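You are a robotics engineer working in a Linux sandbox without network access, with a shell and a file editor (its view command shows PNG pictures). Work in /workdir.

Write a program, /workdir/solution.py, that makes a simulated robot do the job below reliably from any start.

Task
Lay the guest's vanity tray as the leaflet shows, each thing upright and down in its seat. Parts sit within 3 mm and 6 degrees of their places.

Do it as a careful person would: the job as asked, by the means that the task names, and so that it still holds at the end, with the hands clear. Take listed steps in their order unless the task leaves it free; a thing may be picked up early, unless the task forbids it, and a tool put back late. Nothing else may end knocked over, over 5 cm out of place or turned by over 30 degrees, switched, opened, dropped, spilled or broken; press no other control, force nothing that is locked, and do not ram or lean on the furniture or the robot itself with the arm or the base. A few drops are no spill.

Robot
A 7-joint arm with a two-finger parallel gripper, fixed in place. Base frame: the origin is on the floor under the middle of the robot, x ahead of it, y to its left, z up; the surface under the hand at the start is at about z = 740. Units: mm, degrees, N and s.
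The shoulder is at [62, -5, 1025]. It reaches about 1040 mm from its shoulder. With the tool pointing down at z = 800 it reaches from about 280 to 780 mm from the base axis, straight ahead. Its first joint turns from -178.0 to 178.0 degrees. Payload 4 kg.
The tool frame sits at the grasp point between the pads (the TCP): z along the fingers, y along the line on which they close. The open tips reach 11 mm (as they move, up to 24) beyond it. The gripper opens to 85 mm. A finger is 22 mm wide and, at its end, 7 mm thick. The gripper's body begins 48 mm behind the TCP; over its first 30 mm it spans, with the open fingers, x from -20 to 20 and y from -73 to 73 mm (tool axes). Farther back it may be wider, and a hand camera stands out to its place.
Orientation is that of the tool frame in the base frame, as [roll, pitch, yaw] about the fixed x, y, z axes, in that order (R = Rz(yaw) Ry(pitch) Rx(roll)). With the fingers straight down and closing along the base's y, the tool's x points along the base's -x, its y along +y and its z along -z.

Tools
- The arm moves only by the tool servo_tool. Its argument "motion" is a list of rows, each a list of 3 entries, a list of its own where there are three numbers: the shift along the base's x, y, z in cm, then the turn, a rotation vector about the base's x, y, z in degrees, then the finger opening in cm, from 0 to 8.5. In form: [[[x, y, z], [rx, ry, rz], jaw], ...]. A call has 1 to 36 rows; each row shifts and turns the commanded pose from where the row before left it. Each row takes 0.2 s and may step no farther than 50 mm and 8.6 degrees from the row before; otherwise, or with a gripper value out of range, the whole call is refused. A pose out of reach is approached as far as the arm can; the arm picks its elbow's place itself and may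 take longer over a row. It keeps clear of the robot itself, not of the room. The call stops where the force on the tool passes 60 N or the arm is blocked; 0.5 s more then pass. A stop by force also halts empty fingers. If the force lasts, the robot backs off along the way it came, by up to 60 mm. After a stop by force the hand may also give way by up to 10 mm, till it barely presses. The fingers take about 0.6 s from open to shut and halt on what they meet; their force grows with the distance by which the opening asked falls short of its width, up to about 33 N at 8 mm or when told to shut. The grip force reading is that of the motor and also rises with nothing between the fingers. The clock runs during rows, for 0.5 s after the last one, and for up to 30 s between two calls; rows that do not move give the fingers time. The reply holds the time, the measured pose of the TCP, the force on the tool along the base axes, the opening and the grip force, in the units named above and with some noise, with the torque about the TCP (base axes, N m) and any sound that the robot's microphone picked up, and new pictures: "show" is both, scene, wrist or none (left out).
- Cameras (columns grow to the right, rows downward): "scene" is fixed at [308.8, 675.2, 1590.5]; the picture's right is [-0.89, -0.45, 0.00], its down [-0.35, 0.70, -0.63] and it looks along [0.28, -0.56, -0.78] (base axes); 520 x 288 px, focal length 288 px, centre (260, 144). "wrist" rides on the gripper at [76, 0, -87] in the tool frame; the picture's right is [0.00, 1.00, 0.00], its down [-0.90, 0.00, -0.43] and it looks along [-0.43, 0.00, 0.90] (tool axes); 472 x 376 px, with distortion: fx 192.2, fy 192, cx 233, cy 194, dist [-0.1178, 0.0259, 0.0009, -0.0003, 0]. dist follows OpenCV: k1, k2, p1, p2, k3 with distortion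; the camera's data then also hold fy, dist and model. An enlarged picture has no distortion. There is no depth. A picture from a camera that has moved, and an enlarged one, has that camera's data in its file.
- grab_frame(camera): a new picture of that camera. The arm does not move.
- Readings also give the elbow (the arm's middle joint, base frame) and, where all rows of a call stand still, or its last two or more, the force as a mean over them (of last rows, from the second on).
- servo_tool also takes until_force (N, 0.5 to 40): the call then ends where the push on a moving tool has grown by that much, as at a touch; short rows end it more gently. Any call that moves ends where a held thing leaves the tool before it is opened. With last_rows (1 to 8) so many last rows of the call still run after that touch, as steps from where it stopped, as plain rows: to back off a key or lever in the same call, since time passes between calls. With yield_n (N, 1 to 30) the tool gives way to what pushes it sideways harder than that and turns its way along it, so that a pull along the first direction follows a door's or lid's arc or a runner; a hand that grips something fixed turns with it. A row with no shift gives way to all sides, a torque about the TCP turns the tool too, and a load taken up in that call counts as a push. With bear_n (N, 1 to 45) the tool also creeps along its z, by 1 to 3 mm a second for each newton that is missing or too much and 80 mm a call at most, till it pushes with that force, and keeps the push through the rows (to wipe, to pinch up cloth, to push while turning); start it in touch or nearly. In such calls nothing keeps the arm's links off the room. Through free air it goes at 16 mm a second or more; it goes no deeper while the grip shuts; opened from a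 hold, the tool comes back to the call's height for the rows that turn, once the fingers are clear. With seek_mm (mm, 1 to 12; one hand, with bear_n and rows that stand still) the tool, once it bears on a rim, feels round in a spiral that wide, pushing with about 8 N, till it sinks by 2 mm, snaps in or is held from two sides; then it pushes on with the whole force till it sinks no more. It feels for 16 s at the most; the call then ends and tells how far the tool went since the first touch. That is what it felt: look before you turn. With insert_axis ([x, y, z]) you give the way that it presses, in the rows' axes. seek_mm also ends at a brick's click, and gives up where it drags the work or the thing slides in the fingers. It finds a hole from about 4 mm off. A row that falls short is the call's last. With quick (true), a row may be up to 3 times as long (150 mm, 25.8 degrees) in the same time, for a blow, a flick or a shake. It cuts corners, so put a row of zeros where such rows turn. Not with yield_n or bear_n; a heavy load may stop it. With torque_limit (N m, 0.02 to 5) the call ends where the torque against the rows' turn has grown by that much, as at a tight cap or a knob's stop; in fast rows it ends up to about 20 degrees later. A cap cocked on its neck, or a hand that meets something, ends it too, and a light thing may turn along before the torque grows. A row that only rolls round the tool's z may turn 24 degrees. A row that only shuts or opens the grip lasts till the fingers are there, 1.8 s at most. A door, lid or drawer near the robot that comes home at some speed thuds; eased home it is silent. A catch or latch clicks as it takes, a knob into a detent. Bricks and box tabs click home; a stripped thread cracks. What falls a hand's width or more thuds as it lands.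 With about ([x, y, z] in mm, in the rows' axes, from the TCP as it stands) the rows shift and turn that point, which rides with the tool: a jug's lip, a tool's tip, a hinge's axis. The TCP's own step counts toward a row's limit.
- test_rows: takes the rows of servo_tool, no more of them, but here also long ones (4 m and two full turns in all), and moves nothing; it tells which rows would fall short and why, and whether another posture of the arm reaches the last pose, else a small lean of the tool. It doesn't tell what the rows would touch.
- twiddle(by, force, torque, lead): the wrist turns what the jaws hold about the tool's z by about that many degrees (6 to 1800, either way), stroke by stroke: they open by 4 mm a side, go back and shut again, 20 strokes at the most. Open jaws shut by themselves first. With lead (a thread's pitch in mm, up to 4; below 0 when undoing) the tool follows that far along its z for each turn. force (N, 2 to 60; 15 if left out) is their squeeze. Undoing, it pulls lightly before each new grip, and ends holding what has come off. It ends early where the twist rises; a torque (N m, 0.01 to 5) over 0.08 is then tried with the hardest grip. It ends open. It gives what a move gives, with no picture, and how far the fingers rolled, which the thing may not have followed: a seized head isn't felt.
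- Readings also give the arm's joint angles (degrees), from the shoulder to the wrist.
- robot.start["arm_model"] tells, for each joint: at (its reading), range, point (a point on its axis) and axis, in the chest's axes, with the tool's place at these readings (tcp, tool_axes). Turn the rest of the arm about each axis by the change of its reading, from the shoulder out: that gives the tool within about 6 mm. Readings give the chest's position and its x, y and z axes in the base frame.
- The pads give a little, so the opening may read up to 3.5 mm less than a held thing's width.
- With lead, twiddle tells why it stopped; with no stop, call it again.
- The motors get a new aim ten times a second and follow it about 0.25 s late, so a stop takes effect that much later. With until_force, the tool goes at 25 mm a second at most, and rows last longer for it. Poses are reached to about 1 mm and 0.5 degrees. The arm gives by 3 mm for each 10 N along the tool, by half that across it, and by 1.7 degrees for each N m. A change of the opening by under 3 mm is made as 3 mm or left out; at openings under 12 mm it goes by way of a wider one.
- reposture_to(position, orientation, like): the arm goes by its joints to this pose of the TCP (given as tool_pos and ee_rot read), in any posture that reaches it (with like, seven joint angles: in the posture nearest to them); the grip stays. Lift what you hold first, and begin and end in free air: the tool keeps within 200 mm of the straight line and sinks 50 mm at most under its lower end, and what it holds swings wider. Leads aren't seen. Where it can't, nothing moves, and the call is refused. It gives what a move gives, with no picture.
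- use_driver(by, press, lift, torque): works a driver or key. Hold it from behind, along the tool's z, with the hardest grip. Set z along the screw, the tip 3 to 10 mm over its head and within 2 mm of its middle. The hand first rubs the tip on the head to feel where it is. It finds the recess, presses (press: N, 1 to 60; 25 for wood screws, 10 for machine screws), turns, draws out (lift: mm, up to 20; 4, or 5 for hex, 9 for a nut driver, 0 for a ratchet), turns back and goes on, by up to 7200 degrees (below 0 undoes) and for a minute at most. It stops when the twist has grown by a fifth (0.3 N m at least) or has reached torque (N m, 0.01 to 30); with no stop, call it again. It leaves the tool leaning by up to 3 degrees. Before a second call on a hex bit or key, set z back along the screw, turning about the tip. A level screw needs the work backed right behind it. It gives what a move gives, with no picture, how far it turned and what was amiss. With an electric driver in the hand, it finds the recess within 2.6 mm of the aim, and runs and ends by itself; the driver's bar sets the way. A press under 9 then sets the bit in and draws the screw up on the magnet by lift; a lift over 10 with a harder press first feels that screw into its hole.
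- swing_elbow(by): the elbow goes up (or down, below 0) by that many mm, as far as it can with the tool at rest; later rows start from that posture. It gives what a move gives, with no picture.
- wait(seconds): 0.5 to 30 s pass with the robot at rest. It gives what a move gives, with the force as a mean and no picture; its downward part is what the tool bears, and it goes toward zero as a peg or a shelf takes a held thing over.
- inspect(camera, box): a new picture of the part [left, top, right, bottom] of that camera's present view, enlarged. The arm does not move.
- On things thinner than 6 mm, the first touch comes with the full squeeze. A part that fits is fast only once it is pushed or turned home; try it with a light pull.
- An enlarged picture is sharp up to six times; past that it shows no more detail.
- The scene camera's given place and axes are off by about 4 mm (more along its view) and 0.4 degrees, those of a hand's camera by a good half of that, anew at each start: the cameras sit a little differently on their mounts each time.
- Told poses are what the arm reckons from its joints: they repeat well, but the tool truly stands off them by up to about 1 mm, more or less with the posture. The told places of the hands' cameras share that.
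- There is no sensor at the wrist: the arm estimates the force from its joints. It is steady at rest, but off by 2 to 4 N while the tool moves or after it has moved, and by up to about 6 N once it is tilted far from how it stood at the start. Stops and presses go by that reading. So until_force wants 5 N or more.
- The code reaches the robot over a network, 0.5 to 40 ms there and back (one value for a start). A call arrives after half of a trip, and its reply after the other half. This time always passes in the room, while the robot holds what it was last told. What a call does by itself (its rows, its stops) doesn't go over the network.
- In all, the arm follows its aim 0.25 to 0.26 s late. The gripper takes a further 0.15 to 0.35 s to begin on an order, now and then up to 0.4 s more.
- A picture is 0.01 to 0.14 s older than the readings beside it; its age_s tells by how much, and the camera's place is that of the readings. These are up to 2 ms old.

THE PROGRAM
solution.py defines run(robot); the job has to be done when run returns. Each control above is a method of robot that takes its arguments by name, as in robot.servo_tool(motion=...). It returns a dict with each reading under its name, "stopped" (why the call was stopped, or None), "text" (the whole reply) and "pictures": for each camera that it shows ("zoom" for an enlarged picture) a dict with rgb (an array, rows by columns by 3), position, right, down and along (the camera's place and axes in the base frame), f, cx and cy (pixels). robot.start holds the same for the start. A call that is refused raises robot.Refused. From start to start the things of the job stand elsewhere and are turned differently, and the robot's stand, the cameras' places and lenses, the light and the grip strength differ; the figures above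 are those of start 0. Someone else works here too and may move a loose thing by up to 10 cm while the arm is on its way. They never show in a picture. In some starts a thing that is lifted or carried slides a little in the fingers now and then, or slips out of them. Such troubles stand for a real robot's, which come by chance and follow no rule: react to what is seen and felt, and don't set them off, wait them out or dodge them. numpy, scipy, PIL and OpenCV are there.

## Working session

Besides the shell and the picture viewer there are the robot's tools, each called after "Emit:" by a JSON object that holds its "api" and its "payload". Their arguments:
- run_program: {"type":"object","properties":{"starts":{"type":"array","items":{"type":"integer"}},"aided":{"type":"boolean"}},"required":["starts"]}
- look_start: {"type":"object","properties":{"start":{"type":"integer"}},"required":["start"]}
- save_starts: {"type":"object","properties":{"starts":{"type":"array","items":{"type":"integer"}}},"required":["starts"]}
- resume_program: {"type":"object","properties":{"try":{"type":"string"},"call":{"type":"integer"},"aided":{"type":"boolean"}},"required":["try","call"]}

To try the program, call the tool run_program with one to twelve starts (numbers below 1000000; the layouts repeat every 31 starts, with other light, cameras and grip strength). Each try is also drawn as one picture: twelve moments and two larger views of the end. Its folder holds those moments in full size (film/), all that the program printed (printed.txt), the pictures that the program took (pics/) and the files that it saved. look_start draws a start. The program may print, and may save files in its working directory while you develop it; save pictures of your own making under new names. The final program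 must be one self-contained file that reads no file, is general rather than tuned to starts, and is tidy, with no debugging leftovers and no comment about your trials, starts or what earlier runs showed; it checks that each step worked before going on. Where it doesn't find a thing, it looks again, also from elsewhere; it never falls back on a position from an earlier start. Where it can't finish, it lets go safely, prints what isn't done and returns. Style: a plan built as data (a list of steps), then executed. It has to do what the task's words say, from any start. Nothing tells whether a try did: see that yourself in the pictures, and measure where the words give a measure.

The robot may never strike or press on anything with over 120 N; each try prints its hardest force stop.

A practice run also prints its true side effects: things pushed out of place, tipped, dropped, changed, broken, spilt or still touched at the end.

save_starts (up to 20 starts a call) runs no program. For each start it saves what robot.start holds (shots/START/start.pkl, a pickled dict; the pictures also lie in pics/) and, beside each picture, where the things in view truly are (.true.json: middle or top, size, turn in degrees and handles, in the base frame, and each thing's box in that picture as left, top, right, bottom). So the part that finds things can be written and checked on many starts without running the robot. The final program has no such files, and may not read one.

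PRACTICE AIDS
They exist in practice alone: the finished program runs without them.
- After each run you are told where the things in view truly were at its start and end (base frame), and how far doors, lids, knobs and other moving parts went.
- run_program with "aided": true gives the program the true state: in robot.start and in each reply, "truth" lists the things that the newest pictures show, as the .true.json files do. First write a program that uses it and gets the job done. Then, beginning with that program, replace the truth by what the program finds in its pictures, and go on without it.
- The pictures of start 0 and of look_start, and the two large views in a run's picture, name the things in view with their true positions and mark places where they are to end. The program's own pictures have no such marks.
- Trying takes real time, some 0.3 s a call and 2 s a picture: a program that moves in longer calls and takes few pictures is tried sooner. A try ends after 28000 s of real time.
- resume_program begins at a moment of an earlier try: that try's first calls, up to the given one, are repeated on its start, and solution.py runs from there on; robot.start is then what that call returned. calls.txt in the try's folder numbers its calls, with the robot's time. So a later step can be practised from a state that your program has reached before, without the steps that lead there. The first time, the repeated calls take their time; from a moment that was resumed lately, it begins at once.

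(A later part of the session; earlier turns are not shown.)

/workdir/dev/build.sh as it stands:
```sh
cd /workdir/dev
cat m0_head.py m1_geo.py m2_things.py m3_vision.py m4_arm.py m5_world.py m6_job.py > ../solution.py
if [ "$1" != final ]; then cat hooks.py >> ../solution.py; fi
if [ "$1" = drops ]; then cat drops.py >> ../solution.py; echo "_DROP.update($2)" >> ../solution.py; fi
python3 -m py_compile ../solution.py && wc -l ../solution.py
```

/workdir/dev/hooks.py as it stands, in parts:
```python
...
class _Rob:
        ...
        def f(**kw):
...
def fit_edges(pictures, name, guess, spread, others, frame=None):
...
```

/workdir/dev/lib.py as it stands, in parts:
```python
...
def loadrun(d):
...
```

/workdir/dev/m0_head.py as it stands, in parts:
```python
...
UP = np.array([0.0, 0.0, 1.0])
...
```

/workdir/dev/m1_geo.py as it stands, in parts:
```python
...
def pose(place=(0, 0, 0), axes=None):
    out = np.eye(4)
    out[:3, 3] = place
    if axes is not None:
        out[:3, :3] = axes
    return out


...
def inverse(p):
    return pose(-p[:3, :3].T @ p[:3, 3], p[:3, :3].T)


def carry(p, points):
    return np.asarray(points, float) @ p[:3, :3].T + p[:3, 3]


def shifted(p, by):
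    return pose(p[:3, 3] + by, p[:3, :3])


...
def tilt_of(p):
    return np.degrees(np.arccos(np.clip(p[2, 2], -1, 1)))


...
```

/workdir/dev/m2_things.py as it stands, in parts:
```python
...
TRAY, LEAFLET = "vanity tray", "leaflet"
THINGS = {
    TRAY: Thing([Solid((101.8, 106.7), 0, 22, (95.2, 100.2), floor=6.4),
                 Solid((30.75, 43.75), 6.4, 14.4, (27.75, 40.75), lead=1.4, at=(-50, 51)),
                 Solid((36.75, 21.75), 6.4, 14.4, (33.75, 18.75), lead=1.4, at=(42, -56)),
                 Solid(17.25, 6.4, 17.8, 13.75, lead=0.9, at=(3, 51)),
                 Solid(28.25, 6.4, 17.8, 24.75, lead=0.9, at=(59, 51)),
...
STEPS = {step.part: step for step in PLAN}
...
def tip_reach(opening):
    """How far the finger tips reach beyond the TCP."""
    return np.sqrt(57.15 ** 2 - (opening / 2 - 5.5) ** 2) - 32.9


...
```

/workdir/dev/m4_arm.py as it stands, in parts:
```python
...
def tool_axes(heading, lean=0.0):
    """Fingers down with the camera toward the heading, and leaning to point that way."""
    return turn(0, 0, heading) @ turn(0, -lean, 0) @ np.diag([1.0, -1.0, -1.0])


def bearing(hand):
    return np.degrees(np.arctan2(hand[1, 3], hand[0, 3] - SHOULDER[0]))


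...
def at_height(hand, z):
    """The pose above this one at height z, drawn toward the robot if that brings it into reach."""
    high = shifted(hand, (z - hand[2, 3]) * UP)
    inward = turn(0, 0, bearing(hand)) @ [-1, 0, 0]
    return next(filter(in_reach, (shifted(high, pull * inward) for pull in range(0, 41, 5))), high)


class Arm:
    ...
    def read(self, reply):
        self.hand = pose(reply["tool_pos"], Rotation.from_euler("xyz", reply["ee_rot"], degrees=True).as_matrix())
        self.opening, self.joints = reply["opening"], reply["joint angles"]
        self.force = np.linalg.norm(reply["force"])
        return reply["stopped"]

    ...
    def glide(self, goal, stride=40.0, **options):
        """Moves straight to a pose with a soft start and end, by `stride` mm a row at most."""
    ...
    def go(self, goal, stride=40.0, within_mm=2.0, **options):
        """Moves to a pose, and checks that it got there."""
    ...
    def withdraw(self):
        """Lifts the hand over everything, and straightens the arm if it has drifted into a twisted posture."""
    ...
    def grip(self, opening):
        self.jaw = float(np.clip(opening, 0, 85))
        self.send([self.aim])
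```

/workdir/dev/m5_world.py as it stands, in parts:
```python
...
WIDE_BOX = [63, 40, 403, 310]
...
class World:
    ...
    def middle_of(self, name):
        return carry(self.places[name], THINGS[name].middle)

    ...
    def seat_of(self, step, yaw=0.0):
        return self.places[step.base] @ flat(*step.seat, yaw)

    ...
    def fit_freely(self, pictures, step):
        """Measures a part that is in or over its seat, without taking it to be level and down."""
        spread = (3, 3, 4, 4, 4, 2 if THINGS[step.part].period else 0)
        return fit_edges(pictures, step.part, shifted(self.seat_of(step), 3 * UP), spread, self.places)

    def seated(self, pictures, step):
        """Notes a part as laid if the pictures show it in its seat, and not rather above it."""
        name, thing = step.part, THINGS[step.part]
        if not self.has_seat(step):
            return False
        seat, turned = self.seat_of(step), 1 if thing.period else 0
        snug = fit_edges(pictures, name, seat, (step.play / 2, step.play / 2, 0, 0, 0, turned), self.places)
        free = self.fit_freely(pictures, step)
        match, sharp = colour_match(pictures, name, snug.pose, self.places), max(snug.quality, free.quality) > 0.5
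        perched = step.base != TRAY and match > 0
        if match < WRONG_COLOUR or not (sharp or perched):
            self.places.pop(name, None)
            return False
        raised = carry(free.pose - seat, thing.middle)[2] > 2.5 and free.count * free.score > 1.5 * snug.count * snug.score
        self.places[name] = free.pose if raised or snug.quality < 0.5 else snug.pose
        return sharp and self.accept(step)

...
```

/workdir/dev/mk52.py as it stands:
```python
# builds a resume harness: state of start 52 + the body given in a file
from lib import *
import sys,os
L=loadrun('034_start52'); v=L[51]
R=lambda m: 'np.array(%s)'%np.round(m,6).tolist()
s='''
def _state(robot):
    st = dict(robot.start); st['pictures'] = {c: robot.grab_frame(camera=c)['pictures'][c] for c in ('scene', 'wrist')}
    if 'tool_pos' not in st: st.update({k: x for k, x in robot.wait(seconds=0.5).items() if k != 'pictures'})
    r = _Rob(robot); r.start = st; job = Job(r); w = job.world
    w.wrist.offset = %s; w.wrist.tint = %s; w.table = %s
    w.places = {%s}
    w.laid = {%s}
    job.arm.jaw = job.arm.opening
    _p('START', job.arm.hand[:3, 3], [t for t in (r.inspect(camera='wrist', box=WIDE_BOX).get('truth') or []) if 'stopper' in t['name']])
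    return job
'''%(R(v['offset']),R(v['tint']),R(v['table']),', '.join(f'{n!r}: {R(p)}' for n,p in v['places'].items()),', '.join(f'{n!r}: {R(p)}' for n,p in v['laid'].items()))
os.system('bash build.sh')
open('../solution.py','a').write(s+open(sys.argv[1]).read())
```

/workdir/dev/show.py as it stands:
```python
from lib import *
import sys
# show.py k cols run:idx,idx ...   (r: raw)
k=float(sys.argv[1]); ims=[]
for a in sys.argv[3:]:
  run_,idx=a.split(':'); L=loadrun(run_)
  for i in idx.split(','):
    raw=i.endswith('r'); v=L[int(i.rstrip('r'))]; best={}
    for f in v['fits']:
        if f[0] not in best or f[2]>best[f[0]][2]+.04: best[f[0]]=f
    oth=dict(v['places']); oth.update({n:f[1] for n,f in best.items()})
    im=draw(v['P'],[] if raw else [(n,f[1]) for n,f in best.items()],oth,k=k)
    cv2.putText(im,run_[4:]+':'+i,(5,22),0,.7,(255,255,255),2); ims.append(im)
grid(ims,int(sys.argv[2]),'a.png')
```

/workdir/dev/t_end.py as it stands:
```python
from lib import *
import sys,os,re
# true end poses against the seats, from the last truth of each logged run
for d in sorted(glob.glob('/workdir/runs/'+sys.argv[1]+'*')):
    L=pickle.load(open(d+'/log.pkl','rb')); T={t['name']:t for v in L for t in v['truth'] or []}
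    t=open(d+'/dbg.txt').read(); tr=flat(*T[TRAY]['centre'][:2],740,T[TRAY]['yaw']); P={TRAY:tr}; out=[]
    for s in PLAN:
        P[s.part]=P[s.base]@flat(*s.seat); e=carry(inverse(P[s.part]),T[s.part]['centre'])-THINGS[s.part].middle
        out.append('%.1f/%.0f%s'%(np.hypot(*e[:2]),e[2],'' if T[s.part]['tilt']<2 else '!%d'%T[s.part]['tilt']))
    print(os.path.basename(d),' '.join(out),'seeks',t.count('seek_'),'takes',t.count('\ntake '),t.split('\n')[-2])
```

```bash
cd /workdir; awk '/NOTE DROP over seat jar/{f=1} f' runs/044_start138/dbg.txt | grep -v -e "fit vanity" -e " pic " | awk '/^lay pumice/{g=1} /^seated jar/{if(g) h=3} !g||h-->0' | sed 's/ op .*J[-0-9,]*//; s/^ *//' | cut -c1-140 | grep -v -e "fit [^j]" | head -60; python3 dev/t_end.py 044
```

```text
NOTE DROP over seat jar stopper 5.1
#139 t=244 1 [634.6, 64.0, 866.9] [-180.0, 0.1, 10.9] F [-1.6, -0.8, 0.2]  
MOVED jar stopper [635.0, 61.0, 830.0] yaw -55.0 tilt 23 [805.0, 854.0] was [635.0, 64.0, 841.0]
#140 t=245 3 [634.6, 64.1, 866.8] [-180.0, 0.1, 10.9] F [-1.5, -0.9, 0.4]  
MISHAP lay dropped on purpose
free_hand
#141 t=246 1 [634.5, 64.1, 866.8] [-180.0, 0.1, 10.9] F [-1.8, -1.0, -0.2]  
#142 t=247 3 [634.5, 64.1, 905.1] [-180.0, 0.0, 10.9] F [-2.5, -1.3, -0.1]  
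take_stock
#143 t=249 9 [487.7, -178.4, 1020.4] [-179.7, -20.0, -20.0] F [-1.0, -1.1, 0.6]  
#145 t=251 8 [512.0, 90.6, 1019.1] [179.6, -19.9, 10.2] F [-1.0, -1.8, 0.5]  
#147 t=254 8 [398.5, 334.3, 1019.8] [-179.9, -20.0, 39.8] F [-2.0, -1.2, 0.6]  
review
#149 t=258 19 [605.2, 85.6, 903.6] [179.8, -0.1, -67.1] F [-1.1, 0.6, 1.5]  
#151 t=262 13 [628.8, 130.6, 904.0] [-179.9, -0.1, 13.0] F [-1.4, -0.5, 1.3]  
#153 t=265 13 [588.4, 161.2, 904.1] [180.0, -0.1, 93.2] F [1.1, 2.2, 0.6]  
seated jar stopper
fit jar stopper (0.4, 0.4, 0, 0, 0, 0) q=0.57/0.34 [635.8, 59.7, 810.0] yaw -94.0 tilt 0.0 by [-0.2, 0.1, 0.0]
fit jar stopper (3, 3, 4, 4, 4, 0) q=0.61/0.39 [635.0, 61.0, 810.3] yaw -94.1 tilt 4.5 by [-1.0, 1.4, -2.7]
seated lotion miniature
seated guest soap
seated divider strip
lay jar stopper
press_home jar stopper
tamp jar stopper
#155 t=268 1 [588.1, 160.9, 904.0] [-180.0, -0.1, 93.1] F [0.4, 2.4, 0.3]  
#156 t=272 14 [636.0, 59.7, 878.1] [-179.8, 0.0, 6.0] F [-1.6, 0.2, 0.8]  
#157 t=274 6 until=10 [636.0, 59.4, 869.2] [-179.8, -0.1, 6.1] F [-2.5, 0.2, 7.2]  
#158 t=277 15 [637.3, 60.0, 868.6] [179.7, -1.5, 5.5] F [-8.5, -1.3, 51.6]  
MOVED jar stopper [637.0, 61.0, 829.0] yaw -56.0 tilt 23 [805.0, 853.0] was [635.0, 61.0, 830.0]
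#159 t=278 1 [636.5, 59.9, 868.9] [179.9, 0.0, 5.6] F [-1.3, -0.1, 7.9]  
#160 t=279 3 [636.2, 60.3, 874.7] [179.9, 0.1, 5.6] F [-2.1, 0.5, 0.5]  
#161 t=280 1 [636.4, 59.0, 878.8] [179.9, 0.2, 6.1] F [-1.7, -0.9, 0.1]  
review
#162 t=281 3 [636.3, 59.2, 905.7] [179.9, -0.1, 6.0] F [0.5, 0.1, 0.3]  
#163 t=284 14 [585.2, 162.0, 904.5] [179.9, -0.3, 93.3] F [-1.2, 0.4, 2.0]  
#165 t=287 13 [626.6, 130.2, 905.3] [179.9, 0.1, 13.1] F [-1.3, -0.3, 1.6]  
#167 t=290 13 [603.1, 85.2, 905.3] [180.0, 0.2, -67.0] F [-3.2, 0.3, 0.2]  
seated jar stopper
fit jar stopper (0.4, 0.4, 0, 0, 0, 0) q=0.55/0.35 [635.8, 59.4, 810.0] yaw -94.0 tilt 0.0 by [-0.1, -0.1, 0.0]
fit jar stopper (3, 3, 4, 4, 4, 0) q=0.61/0.39 [634.4, 60.6, 810.0] yaw -94.1 tilt 5.9 by [-1.5, 1.2, -3.0]
fit jar stopper (3, 3, 4, 4, 4, 0) q=0.61/0.39 [634.4, 60.6, 810.0] yaw -94.1 tilt 5.9 by [-1.5, 1.2, -3.0]
seated jar stopper
fit jar stopper (0.4, 0.4, 0, 0, 0, 0) q=0.56/0.33 [635.9, 59.7, 810.0] yaw -94.0 tilt 0.0 by [-0.1, -0.0, 0.0]
fit jar stopper (3, 3, 4, 4, 4, 0) q=0.61/0.39 [634.3, 61.4, 810.6] yaw -94.2 tilt 6.4 by [-1.7, 1.7, -2.4]
044_start11 1.5/0 0.7/0 0.5/0 0.6/0 0.5/0 0.5/0 1.0/0 0.4/-0 seeks 0 takes 10 END cpu 63.7
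044_start131 0.2/0 0.3/0 1.4/0 1.2/0 0.7/0 0.7/0 1.2/0 0.2/-0 seeks 0 takes 9 END cpu 67.1
044_start138 1.5/0 0.9/0 1.8/0 1.4/0 1.3/0 1.9/4!22 1.3/0 1.3/-0 seeks 0 takes 8 END cpu 53.4
044_start139 0.3/0 0.9/0 0.9/0 0.8/0 1.0/0 1.0/0 0.3/0 0.7/-0 seeks 0 takes 10 END cpu 69.3
044_start5 0.3/0 0.8/0 1.2/0 1.2/0 0.8/0 0.8/0 0.8/0 1.4/-0 seeks 0 takes 10 END cpu 68.2
044_start52 0.9/0 0.9/0 0.2/0 1.4/0 1.4/0 1.4/0 1.1/0 1.1/-0 seeks 0 takes 12 END cpu 86.4
044_start75 0.9/0 0.9/0 1.1/0 1.1/0 1.0/0 2.0/0 0.3/0 1.0/-0 seeks 0 takes 8 END cpu 52.4
044_start94 0.9/0 0.2/0 2.1/0 1.3/0 0.1/0 1.1/0 0.3/0 0.9/-0 seeks 0 takes 8 END cpu 51.8
```

```bash
cd /workdir/dev && cat > t_stop2.py <<'E'
from lib import *
import os,sys
name='jar stopper'; st=STEPS[name]; th=THINGS[name]; rows=[]
runs=[os.path.basename(d) for p in sys.argv[1:] for d in sorted(glob.glob('/workdir/runs/'+p+'*')) if os.path.exists(d+'/log.pkl')]
for run in runs:
    L=loadrun(run); idx=[i for i,v in enumerate(L) if v['stack'] and v['stack'][-1]=='review']
    for k in range(0,len(idx)-2,3):
        V=[L[i] for i in idx[k:k+3]]; F=[f for f in V[0]['fits'] if f[0]==name]
        T=V[1]['T'].get(name)
        if not F or T is None or 'centre' not in T or T['centre'][2]<815: continue
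        pl=F[0][5]; seat=F[0][3]; P=[v['P'] for v in V]
        for v in V:
            tf=[f for f in v['fits'] if f[0]==TRAY][0]; v['P'].told=pl[TRAY]@inverse(tf[1])@v['P'].told
        a=fit_edges(P,name,shifted(seat,3*UP),(3,3,4,4,4,0),pl)
        b=fit_edges(P,name,shifted(seat,5*UP),(4,4,4,14,14,0),pl)
        b=fit_edges(P,name,b.pose,(2,2,2,4,4,0),pl)
        d=lambda f:(round(carry(f.pose-seat,th.middle)[2],1),round(tilt_of(f.pose),1),round(f.quality,2),round(f.score,2))
        rows.append((run,T['centre'][2]-825,T['tilt'],d(a),d(b)))
good=[r for r in rows if r[1]<=0 and r[2]<=1]
for r in rows:
    if r not in good or r[3][2]<.72 or abs(r[4][0])>1 or r[4][1]>2.5: print(r[0][:3]+':'+r[0][9:],r[1],r[2],*[tuple(map(float,x)) for x in r[3:]])
print(len(good),np.percentile([r[3]+r[4] for r in good],[0,5,50,95,100],axis=0).round(2))
E
timeout 550 python3 t_stop2.py 044 043 035 030 026 025
```

```text
044:11 2.0 4 (2.2, 4.5, 0.79, 0.46) (2.2, 4.7, 0.78, 0.46)
044:131 5.0 15 (4.7, 13.3, 0.85, 0.53) (4.6, 13.8, 0.84, 0.54)
044:131 4.0 13 (4.4, 11.1, 0.86, 0.55) (4.4, 11.6, 0.86, 0.55)
044:131 1.0 3 (1.6, 2.9, 0.89, 0.62) (1.7, 3.0, 0.89, 0.61)
044:138 5.0 23 (0.2, 4.5, 0.61, 0.39) (4.9, 20.9, 0.79, 0.49)
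044:138 4.0 22 (-0.1, 5.9, 0.61, 0.39) (4.5, 20.1, 0.8, 0.51)
044:138 4.0 22 (0.5, 6.4, 0.61, 0.39) (4.5, 20.0, 0.78, 0.51)
044:139 5.0 3 (4.9, 2.7, 0.84, 0.59) (4.9, 2.8, 0.84, 0.59)
044:5 5.0 21 (4.8, 19.4, 0.82, 0.54) (4.8, 20.6, 0.82, 0.55)
044:52 4.0 5 (4.4, 3.9, 0.78, 0.49) (4.4, 4.1, 0.78, 0.5)
044:94 5.0 13 (4.3, 12.0, 0.83, 0.51) (4.4, 12.5, 0.83, 0.52)
044:94 3.0 7 (2.9, 7.5, 0.85, 0.53) (2.9, 7.9, 0.85, 0.54)
105 [[-0.3   0.1   0.8   0.47 -0.3   0.1   0.8   0.47]
 [-0.18  0.2   0.82  0.5  -0.2   0.2   0.82  0.5 ]
 [ 0.3   0.6   0.89  0.59  0.3   0.7   0.89  0.59]
 [ 0.6   1.1   0.94  0.65  0.6   1.18  0.94  0.65]
 [ 0.8   1.5   0.95  0.67  0.8   1.6   0.95  0.67]]
```

```bash
cd /workdir && python3 - <<'E'
def sub(p,a,b):
    s=open(p).read(); assert s.count(a)==1,(p,a,s.count(a)); open(p,'w').write(s.replace(a,b))
p='dev/m5_world.py'
sub(p,'''        spread = (3, 3, 4, 4, 4, 2 if THINGS[step.part].period else 0)
        return fit_edges(pictures, step.part, shifted(self.seat_of(step), 3 * UP), spread, self.places)
''','''        name, seat, turned = step.part, self.seat_of(step), 2 if THINGS[step.part].period else 0
        askew = fit_edges(pictures, name, shifted(seat, 5 * UP), (4, 4, 4, 14, 14, turned), self.places)
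        return max((fit_edges(pictures, name, guess, (3, 3, 4, 4, 4, turned), self.places)
                    for guess in (shifted(seat, 3 * UP), askew.pose)), key=lambda fit: fit.count * fit.score)
''')
sub(p,'''        raised = carry(free.pose - seat, thing.middle)[2] > 2.5 and free.count * free.score > 1.5 * snug.count * snug.score
''','''        better = free.count * free.score > (1.0 if step.tight else 1.5) * snug.count * snug.score
        raised = better and carry(free.pose - seat, thing.middle)[2] > 2.5
''')
E
bash dev/build.sh drops "dict(p=0, mouth=['strip','rest','guest','lotion','cotton','stopper','pumice','cup'], off=7, seed=1)"
```

```text
1863 ../solution.py
```

Emit:
{"api": "run_program", "payload": {"starts": [138,3,9,14,22,27], "aided": true}}

```text
start 138: the program ran to its end; ended at 637 s after 342 calls; force stops 0; side effects: none; picture: runs/045_start138/film.png
truly, at the start (base frame, mm): vanity tray middle [587.0, 120.0, 751.0], turned -94.0 degrees; divider strip middle [551.0, 305.0, 762.0], turned 179.0 degrees; soap rest middle [493.0, 395.0, 756.0], turned -91.0 degrees; guest soap middle [613.0, 394.0, 760.0], turned -91.0 degrees; lotion miniature middle [610.0, -104.0, 785.0], turned -80.0 degrees; cotton jar middle [709.0, -183.0, 780.0], turned -80.0 degrees; jar stopper middle [621.0, -198.0, 759.0], turned -80.0 degrees; pumice stone middle [542.0, -153.0, 758.0], turned -80.0 degrees; rinsing cup middle [694.0, -90.0, 786.0], turned -80.0 degrees; jar parts tray middle [627.0, -149.0, 746.0], turned -80.0 degrees
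truly, at the end (base frame, mm): vanity tray middle [588.0, 120.0, 751.0], turned -94.0 degrees; divider strip middle [582.0, 121.0, 764.0], turned -94.0 degrees; soap rest middle [643.0, 167.0, 758.0], turned -94.0 degrees; guest soap middle [643.0, 169.0, 766.0], turned -94.0 degrees; lotion miniature middle [639.0, 113.0, 787.0], turned -52.0 degrees; cotton jar middle [635.0, 58.0, 782.0], turned -8.0 degrees; jar stopper middle [636.0, 57.0, 825.0], turned -54.0 degrees; pumice stone middle [529.0, 82.0, 760.0], turned 86.0 degrees; rinsing cup middle [535.0, 173.0, 788.0], turned -40.0 degrees; jar parts tray middle [627.0, -149.0, 746.0], turned -80.0 degrees; soap parts tray middle [552.0, 360.0, 748.0], turned -91.0 degrees
Trouble: dropped on purpose.
Trouble: dropped on purpose.
Trouble: dropped on purpose.
Trouble: dropped on purpose.
Trouble: dropped on purpose.
Trouble: dropped on purpose.
Trouble: dropped on purpose.
Trouble: dropped on purpose.
The tray is laid.

start 3: the program ran to its end; ended at 786 s after 423 calls; force stops 0; side effects: none; picture: runs/045_start3/film.png
truly, at the start (base frame, mm): vanity tray middle [639.0, 122.0, 751.0], turned -85.0 degrees; divider strip middle [615.0, 351.0, 762.0], turned 178.0 degrees; soap rest middle [558.0, 443.0, 756.0], turned -92.0 degrees; guest soap middle [678.0, 438.0, 760.0], turned -92.0 degrees; lotion miniature middle [675.0, -144.0, 785.0], turned -84.0 degrees; cotton jar middle [769.0, -230.0, 780.0], turned -84.0 degrees; jar stopper middle [679.0, -238.0, 759.0], turned -84.0 degrees; pumice stone middle [604.0, -189.0, 758.0], turned -84.0 degrees; rinsing cup middle [760.0, -136.0, 786.0], turned -84.0 degrees; jar parts tray middle [690.0, -190.0, 746.0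], turned -84.0 degrees
truly, at the end (base frame, mm): vanity tray middle [639.0, 121.0, 751.0], turned -85.0 degrees; divider strip middle [632.0, 120.0, 764.0], turned -85.0 degrees; soap rest middle [686.0, 174.0, 758.0], turned -85.0 degrees; guest soap middle [685.0, 174.0, 766.0], turned -85.0 degrees; lotion miniature middle [691.0, 121.0, 787.0], turned -68.0 degrees; cotton jar middle [696.0, 66.0, 782.0], turned 9.0 degrees; jar stopper middle [696.0, 66.0, 825.0], turned -129.0 degrees; pumice stone middle [587.0, 74.0, 760.0], turned 96.0 degrees; rinsing cup middle [579.0, 166.0, 788.0], turned -53.0 degrees; jar parts tray middle [690.0, -190.0, 746.0], turned -84.0 degrees
Trouble: dropped on purpose.
Trouble: dropped on purpose.
Trouble: dropped on purpose.
Trouble: dropped on purpose.
Trouble: dropped on purpose.
Trouble: dropped on purpose.
Trouble: dropped on purpose.
Trouble: dropped on purpose.
The tray is laid.

start 9: the program ran to its end; ended at 325 s after 168 calls; force stops 0; side effects: none; picture: runs/045_start9/film.png
truly, at the start (base frame, mm): vanity tray middle [608.0, 221.0, 751.0], turned -99.0 degrees; divider strip middle [578.0, 463.0, 762.0], turned -174.0 degrees; soap rest middle [509.0, 547.0, 756.0], turned -84.0 degrees; guest soap middle [629.0, 559.0, 760.0], turned -84.0 degrees; lotion miniature middle [611.0, -5.0, 785.0], turned -106.0 degrees; cotton jar middle [668.0, -118.0, 780.0], turned -106.0 degrees; jar stopper middle [581.0, -94.0, 759.0], turned -106.0 degrees; pumice stone middle [529.0, -21.0, 758.0], turned -106.0 degrees; rinsing cup middle [693.0, -28.0, 786.0], turned -106.0 degrees; soap parts tray middle [573.0, 518.0, 748.0], turned -84.0 degrees
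truly, at the end (base frame, mm): vanity tray middle [608.0, 221.0, 751.0], turned -99.0 degrees; divider strip middle [591.0, 391.0, 743.0], turned -171.0 degrees; soap rest middle [509.0, 547.0, 756.0], turned -84.0 degrees; guest soap middle [629.0, 559.0, 760.0], turned -84.0 degrees; lotion miniature middle [611.0, -5.0, 785.0], turned -106.0 degrees; cotton jar middle [668.0, -118.0, 780.0], turned -106.0 degrees; jar stopper middle [581.0, -94.0, 759.0], turned -106.0 degrees; pumice stone middle [529.0, -21.0, 758.0], turned -106.0 degrees; rinsing cup middle [693.0, -28.0, 786.0], turned -106.0 degrees; jar parts tray middle [608.0, -53.0, 746.0], turned -106.0 degrees
Trouble: the part slipped out of the fingers.
Trouble: the fingers met something on the way to the divider strip.
Trouble: there is no room to take the divider strip.
Trouble: there is no room to take the divider strip.
Trouble: there is no room to take the divider strip.
Trouble: there is no room to take the divider strip.
Trouble: there is no room to take the divider strip.
Not laid: divider strip, soap rest, guest soap, lotion miniature, cotton jar, jar stopper, pumice stone, rinsing cup.

start 14: the program ran to its end; ended at 692 s after 379 calls; force stops 0; side effects: none; picture: runs/045_start14/film.png
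truly, at the start (base frame, mm): vanity tray middle [587.0, 120.0, 751.0], turned -94.0 degrees; divider strip middle [551.0, 305.0, 762.0], turned 179.0 degrees; soap rest middle [493.0, 395.0, 756.0], turned -91.0 degrees; guest soap middle [613.0, 394.0, 760.0], turned -91.0 degrees; lotion miniature middle [610.0, -104.0, 785.0], turned -80.0 degrees; cotton jar middle [709.0, -183.0, 780.0], turned -80.0 degrees; jar stopper middle [621.0, -198.0, 759.0], turned -80.0 degrees; pumice stone middle [542.0, -153.0, 758.0], turned -80.0 degrees; rinsing cup middle [694.0, -90.0, 786.0], turned -80.0 degrees; soap parts tray middle [552.0, 360.0, 748.0], turned -91.0 degrees
truly, at the end (base frame, mm): vanity tray middle [587.0, 122.0, 751.0], turned -94.0 degrees; divider strip middle [581.0, 123.0, 764.0], turned -94.0 degrees; soap rest middle [642.0, 168.0, 758.0], turned -94.0 degrees; guest soap middle [640.0, 167.0, 766.0], turned -94.0 degrees; lotion miniature middle [638.0, 115.0, 787.0], turned -68.0 degrees; cotton jar middle [635.0, 60.0, 782.0], turned -8.0 degrees; jar stopper middle [636.0, 59.0, 825.0], turned -53.0 degrees; pumice stone middle [529.0, 83.0, 760.0], turned 86.0 degrees; rinsing cup middle [536.0, 175.0, 788.0], turned -31.0 degrees; jar parts tray middle [627.0, -149.0, 746.0], turned -80.0 degrees; soap parts tray middle [552.0, 360.0, 748.0], turned -91.0 degrees
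Trouble: dropped on purpose.
Trouble: dropped on purpose.
Trouble: the part slipped out of the fingers.
Trouble: dropped on purpose.
Trouble: dropped on purpose.
Trouble: dropped on purpose.
Trouble: dropped on purpose.
Trouble: dropped on purpose.
Trouble: dropped on purpose.
The tray is laid.

start 22: the program ran to its end; ended at 482 s after 273 calls; force stops 0; side effects: none; picture: runs/045_start22/film.png
truly, at the start (base frame, mm): vanity tray middle [609.0, 87.0, 751.0], turned -91.0 degrees; divider strip middle [530.0, 312.0, 762.0], turned -175.0 degrees; soap rest middle [463.0, 396.0, 756.0], turned -85.0 degrees; guest soap middle [582.0, 407.0, 760.0], turned -85.0 degrees; lotion miniature middle [574.0, -132.0, 785.0], turned -75.0 degrees; cotton jar middle [680.0, -201.0, 780.0], turned -75.0 degrees; jar stopper middle [593.0, -224.0, 759.0], turned -75.0 degrees; pumice stone middle [511.0, -187.0, 758.0], turned -75.0 degrees; rinsing cup middle [656.0, -110.0, 786.0], turned -75.0 degrees; jar parts tray middle [596.0, -174.0, 746.0], turned -75.0 degrees; vanity tray leaflet middle [934.0, 122.0, 873.0], turned -90.0 degrees
truly, at the end (base frame, mm): vanity tray middle [609.0, 87.0, 751.0], turned -91.0 degrees; divider strip middle [602.0, 86.0, 764.0], turned -92.0 degrees; soap rest middle [662.0, 135.0, 758.0], turned -91.0 degrees; guest soap middle [663.0, 135.0, 766.0], turned -92.0 degrees; lotion miniature middle [660.0, 83.0, 787.0], turned -64.0 degrees; cotton jar middle [659.0, 27.0, 782.0], turned -2.0 degrees; jar stopper middle [658.0, 27.0, 825.0], turned -47.0 degrees; pumice stone middle [552.0, 45.0, 760.0], turned 89.0 degrees; rinsing cup middle [555.0, 138.0, 788.0], turned -43.0 degrees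; jar parts tray middle [596.0, -174.0, 746.0], turned -75.0 degrees; soap parts tray middle [526.0, 367.0, 748.0], turned -85.0 degrees
Trouble: dropped on purpose.
Trouble: dropped on purpose.
Trouble: dropped on purpose.
Trouble: dropped on purpose.
Trouble: dropped on purpose.
Trouble: dropped on purpose.
Trouble: dropped on purpose.
Trouble: dropped on purpose.
The tray is laid.

start 27: the program ran to its end; ended at 559 s after 309 calls; force stops 0; side effects: none; picture: runs/045_start27/film.png
truly, at the start (base frame, mm): vanity tray middle [587.0, 96.0, 751.0], turned -91.0 degrees; divider strip middle [604.0, 365.0, 762.0], turned -165.0 degrees; soap rest middle [523.0, 437.0, 756.0], turned -75.0 degrees; guest soap middle [638.0, 468.0, 760.0], turned -75.0 degrees; lotion miniature middle [623.0, -100.0, 785.0], turned -95.0 degrees; cotton jar middle [700.0, -201.0, 780.0], turned -95.0 degrees; jar stopper middle [610.0, -193.0, 759.0], turned -95.0 degrees; pumice stone middle [545.0, -130.0, 758.0], turned -95.0 degrees; rinsing cup middle [707.0, -107.0, 786.0], turned -95.0 degrees; jar parts tray middle [629.0, -147.0, 746.0], turned -95.0 degrees
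truly, at the end (base frame, mm): vanity tray middle [588.0, 96.0, 751.0], turned -91.0 degrees; divider strip middle [581.0, 97.0, 764.0], turned -91.0 degrees; soap rest middle [640.0, 145.0, 758.0], turned -91.0 degrees; guest soap middle [638.0, 145.0, 766.0], turned -93.0 degrees; lotion miniature middle [639.0, 92.0, 787.0], turned -80.0 degrees; cotton jar middle [638.0, 37.0, 782.0], turned -4.0 degrees; jar stopper middle [639.0, 36.0, 825.0], turned -82.0 degrees; pumice stone middle [531.0, 55.0, 760.0], turned 89.0 degrees; rinsing cup middle [533.0, 147.0, 788.0], turned -53.0 degrees; jar parts tray middle [629.0, -147.0, 746.0], turned -95.0 degrees
Trouble: dropped on purpose.
Trouble: dropped on purpose.
Trouble: dropped on purpose.
Trouble: dropped on purpose.
Trouble: dropped on purpose.
Trouble: dropped on purpose.
Trouble: dropped on purpose.
Trouble: dropped on purpose.
The tray is laid.
```

```bash
cd /workdir && python3 dev/t_end.py 045; awk '/^put divider/{f=1} f' runs/045_start9/dbg.txt | grep -v -e " pic " -e "  fit " | sed 's/ J[-0-9,]*//; s/^ *//' | cut -c1-150 | awk '/^take_stock/{n++} n<3' | grep -v -e '^#.* op 85' | head -50; cd dev; python3 - <<'E'
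from lib import *
L=loadrun('045_start9'); print([(i,v['stack'][-1]) for i,v in enumerate(L) if i<40])
E
```

```text
045_start138 1.1/0 0.9/0 2.8/0 0.6/0 0.5/0 1.4/0 0.2/0 1.0/-0 seeks 0 takes 10 END cpu 103.7
045_start14 1.1/0 0.7/0 1.9/0 0.6/0 1.3/0 2.3/0 1.3/0 1.6/-0 seeks 0 takes 12 END cpu 115.1
045_start22 1.1/0 1.6/0 2.4/0 0.1/0 0.1/0 1.0/0 1.0/0 1.1/-0 seeks 0 takes 8 END cpu 81.5
045_start27 0.9/0 0.2/0 1.9/0 0.1/0 0.9/0 1.0/0 0.3/0 0.1/-0 seeks 0 takes 10 END cpu 96.2
045_start3 0.4/0 1.4/0 1.3/0 1.7/0 1.2/0 1.2/0 0.3/0 0.2/-0 seeks 0 takes 14 END cpu 122.1
045_start9 169.2/-21!90 325.1/-2 298.9/-6 220.1/-2 273.4/-2 257.9/-66 210.0/-2 334.5/-2 seeks 0 takes 1 END cpu 60.4
[(0, 'survey'), (1, 'survey'), (2, 'survey'), (3, 'survey'), (4, 'survey'), (5, 'survey'), (6, 'approach'), (7, 'approach'), (8, 'take_stock'), (9, 'take_stock'), (10, 'take_stock'), (11, 'review'), (12, 'review'), (13, 'review'), (14, 'trace'), (15, 'trace'), (16, 'trace'), (17, 'trace'), (18, 'approach'), (19, 'approach'), (20, 'take_stock'), (21, 'take_stock'), (22, 'take_stock'), (23, 'review'), (24, 'review'), (25, 'review'), (26, 'trace'), (27, 'trace'), (28, 'trace'), (29, 'trace'), (30, 'take_stock'), (31, 'take_stock'), (32, 'take_stock'), (33, 'review'), (34, 'review'), (35, 'review'), (36, 'trace'), (37, 'trace'), (38, 'trace'), (39, 'trace')]
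```

```bash
cd /workdir && awk '/^take divider/{f=1} f' runs/045_start9/dbg.txt | grep -v -e " pic " -e "  fit " | sed 's/ J[-0-9,]*//; s/^ *//' | cut -c1-150 | awk '/^take_stock/{n++} n<3' | grep -v -e '^#.* op 85' | head -50; cd dev; python3 show.py 1.3 3 045_start9:10r,15,19,22r,27,29
```

```text
take divider strip
#18 t=50 1 [578.2, 463.2, 777.4] [-179.8, -0.1, 6.1] F [0.7, -1.8, -1.6] op 6.1  
#19 t=52 4 [578.2, 463.2, 817.0] [-179.8, -0.1, 6.1] F [1.2, -1.9, -2.2] op 6.1  
TRUTH divider strip [578.0, 463.0, 801.0] yaw -174.0 tilt 0 [783.0, 819.0] was [578.0, 463.0, 762.0]
#20 t=54 13 [589.0, 358.0, 816.6] [180.0, 0.1, 38.9] F [1.2, -0.4, -0.3] op 0.0 stopped in row 6: 
STOP stopped in row 6: the held thing left the tool; the commanded pose is now the measured one
TRUTH divider strip [591.0, 391.0, 743.0] yaw -171.0 tilt 90 [740.0, 746.0] was [578.0, 463.0, 801.0]
MISHAP lay the part slipped out of the fingers
free_hand
#21 t=55 1 [589.0, 358.1, 816.7] [180.0, 0.1, 38.9] F [1.0, -0.3, 0.1] op 9.9  
#22 t=56 6 [589.0, 358.0, 904.9] [180.0, 0.0, 38.9] F [0.7, -2.5, -2.5] op 9.9  
take_stock
review
seated divider strip
NOTE seated false divider strip
spot divider strip 1.72 [587.1, 408.2, 744.3] yaw 8.9 tilt 90.0
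spot divider strip 1.76 [585.8, 408.8, 746.5] yaw 9.0 tilt 90.0
lay divider strip
trace divider strip
move_aside divider strip
grasp_by_edge divider strip
NOTE lean -6 opening 59.80000000000007 target 
approach divider strip
#43 t=100 15 [591.4, 390.1, 904.2] [-179.8, 0.1, 8.7] F [-0.9, -1.0, -0.5] op 59.8  
#45 t=102 6 [591.5, 391.0, 772.5] [179.8, -0.1, 8.7] F [0.3, -2.1, -1.7] op 59.8  
#47 t=104 3 until=8 [592.1, 392.3, 771.2] [-179.6, -0.3, 8.9] F [0.2, -1.5, 1.3] op 60.5 stopped in row 3: 
MISHAP approach the fingers met something on the way to the divider strip
free_hand
#48 t=104 1 [591.5, 390.6, 770.2] [-179.9, 0.1, 8.9] F [-1.5, -1.9, 0.0] op 70.4  
#49 t=106 8 [592.0, 390.5, 904.6] [-179.9, 0.1, 8.9] F [1.0, -0.1, -2.2] op 70.4  
take_stock
review
lay divider strip
trace divider strip
move_aside divider strip
grasp_by_edge divider strip
NOTE no grasp
NOTE move_aside false divider strip
MISHAP lay there is no room to take the divider strip
free_hand
```

View /workdir/v/a.png

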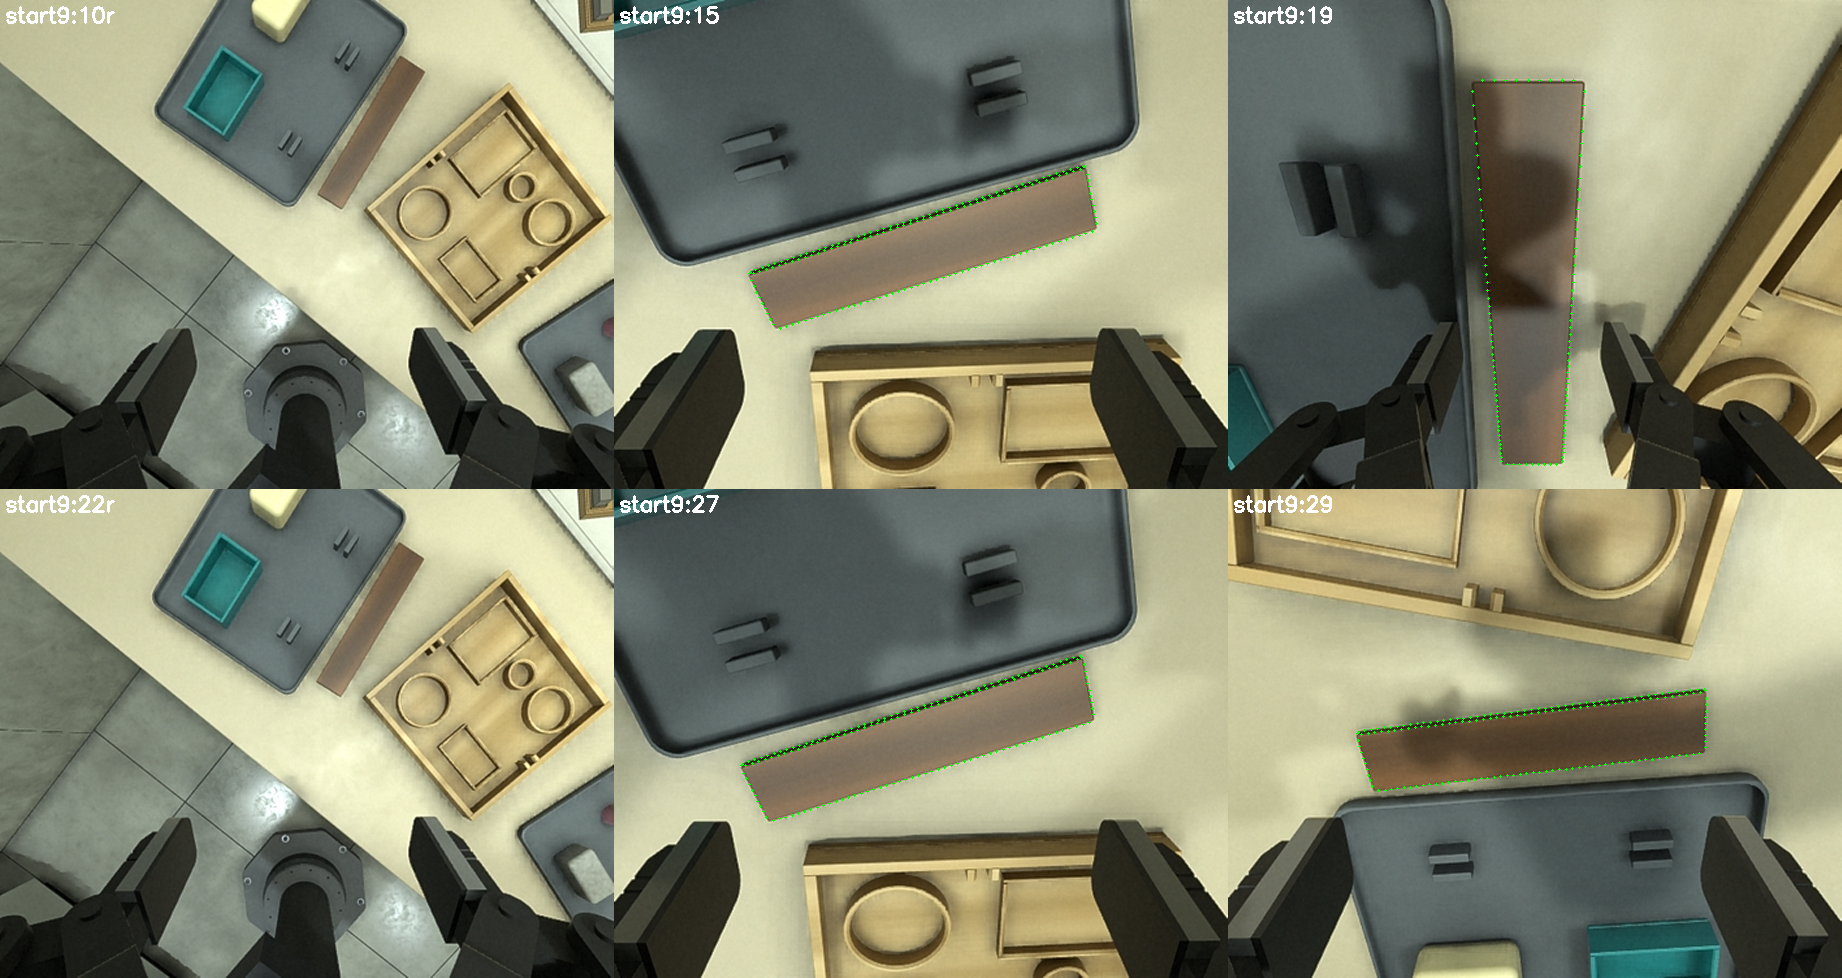

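```bash
cd /workdir/dev && sed -e "s/L=loadrun('034_start52'); v=L\[51\]/L=loadrun(sys.argv[2]); v=L[int(sys.argv[3])]/" -e "/_p('START'/d" mk52.py > mkres.py && cat > h9.py <<'E'
def run(robot):
    job = _state(robot); arm, world = job.arm, job.world; name = 'divider strip'
    arm.withdraw(); arm.grip(0)
    top = world.middle_of(name) + 2.7 * UP; axes = tool_axes(bearing(pose(top)))
    hand = pose(top - tip_reach(0) * axes[:, 2], axes)
    arm.go(at_height(hand, 905)); arm.go(shifted(hand, 10 * UP), 20)
    arm.glide(shifted(hand, -7 * UP), 2.5, until_force=15)
    arm.aim = shifted(hand, -7 * UP)
    arm.glide(shifted(arm.aim, [0, -20, 0]), 5)
    arm.robot.inspect(camera='wrist', box=WIDE_BOX)
    arm.aim = shifted(hand, [0, -20, -7])
    arm.glide(shifted(arm.aim, [-50, 0, 0]), 5)
    arm.aim = shifted(hand, [-50, -20, -7]); arm.glide(shifted(arm.aim, 40 * UP), 10)
    print("".join(l[:125].rstrip()+"\n" for l in open("dbg.txt") if "TRUTH" in l or "MOVED" in l or " F " in l))
E
python3 mkres.py h9.py 045_start9 19; sed -n 20,26p ../runs/045_start9/calls.txt
```

```text
1790 ../solution.py
20 53.5 s servo_tool
21 54.7 s servo_tool
22 56.4 s servo_tool
23 60.1 s servo_tool
24 60.1 s inspect
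25 62.5 s servo_tool
26 62.5 s inspect
```

Emit:
{"api": "resume_program", "payload": {"try": "045_start9", "call": 22, "aided": true}}

```text
start 9: the program ran to its end; ended at 70 s after 10 calls; force stops 0; side effects: none; picture: runs/046_start9/film.png
truly, at the start (base frame, mm): vanity tray middle [608.0, 221.0, 751.0], turned -99.0 degrees; divider strip middle [578.0, 463.0, 762.0], turned -174.0 degrees; soap rest middle [509.0, 547.0, 756.0], turned -84.0 degrees; guest soap middle [629.0, 559.0, 760.0], turned -84.0 degrees; lotion miniature middle [611.0, -5.0, 785.0], turned -106.0 degrees; cotton jar middle [668.0, -118.0, 780.0], turned -106.0 degrees; jar stopper middle [581.0, -94.0, 759.0], turned -106.0 degrees; pumice stone middle [529.0, -21.0, 758.0], turned -106.0 degrees; rinsing cup middle [693.0, -28.0, 786.0], turned -106.0 degrees; soap parts tray middle [573.0, 518.0, 748.0], turned -84.0 degrees
truly, at the end (base frame, mm): vanity tray middle [608.0, 221.0, 751.0], turned -99.0 degrees; divider strip middle [539.0, 372.0, 743.0], turned -166.0 degrees; soap rest middle [509.0, 547.0, 756.0], turned -84.0 degrees; guest soap middle [629.0, 559.0, 760.0], turned -84.0 degrees; lotion miniature middle [611.0, -5.0, 785.0], turned -106.0 degrees; cotton jar middle [668.0, -118.0, 780.0], turned -106.0 degrees; jar stopper middle [581.0, -94.0, 759.0], turned -106.0 degrees; pumice stone middle [529.0, -21.0, 758.0], turned -106.0 degrees; rinsing cup middle [693.0, -28.0, 786.0], turned -106.0 degrees; soap parts tray middle [573.0, 518.0, 748.0], turned -84.0 degrees; vanity tray leaflet middle [914.0, 252.0, 873.0], turned -96.0 degrees; jar parts tray middle [608.0, -53.0, 746.0], turned -106.0 degrees
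  #1 t=58 1 [588.8, 358.0, 905.0] [180.0, 0.0, 38.9] F [0.5, -2.3, -2.5] op 0.0 J39,52,13,50,-10,77,10
  #2 t=59 3 [591.0, 391.3, 904.2] [179.9, 0.1, 36.5] F [-1.3, -2.4, 0.0] op 0.0 J40,56,13,42,-11,82,5
  #3 t=61 9 [591.4, 390.9, 780.3] [180.0, 0.0, 36.5] F [0.7, -1.2, 0.5] op 0.0 J40,62,12,52,-11,66,6
  #4 t=63 9 until=15 [592.6, 391.5, 769.9] [180.0, -0.2, 36.5] F [0.5, -1.7, 7.9] op 0.0 J40,63,11,52,-11,65,6
  #5 t=65 6 [592.1, 374.9, 770.2] [-179.8, -0.3, 36.2] F [0.7, 0.5, 6.5] op 0.0 J40,61,13,56,-13,63,8
      MOVED divider strip [591.0, 376.0, 743.0] yaw -166.0 tilt 90 [740.0, 746.0] was [592.0, 392.0, 743.0]
  #7 t=68 12 [545.0, 372.4, 770.0] [179.9, -0.4, 36.1] F [2.5, -2.4, 7.2] op 0.0 J43,56,12,68,-12,55,6
      MOVED divider strip [544.0, 373.0, 743.0] yaw -166.0 tilt 90 [740.0, 746.0] was [591.0, 376.0, 743.0]
  #8 t=70 6 [541.6, 371.4, 804.2] [-180.0, 0.1, 36.1] F [-0.1, -0.5, -2.5] op 0.0 J43,53,12,67,-11,60,6
      MOVED divider strip [539.0, 372.0, 743.0] yaw -166.0 tilt 90 [740.0, 746.0] was [544.0, 373.0, 743.0]
```

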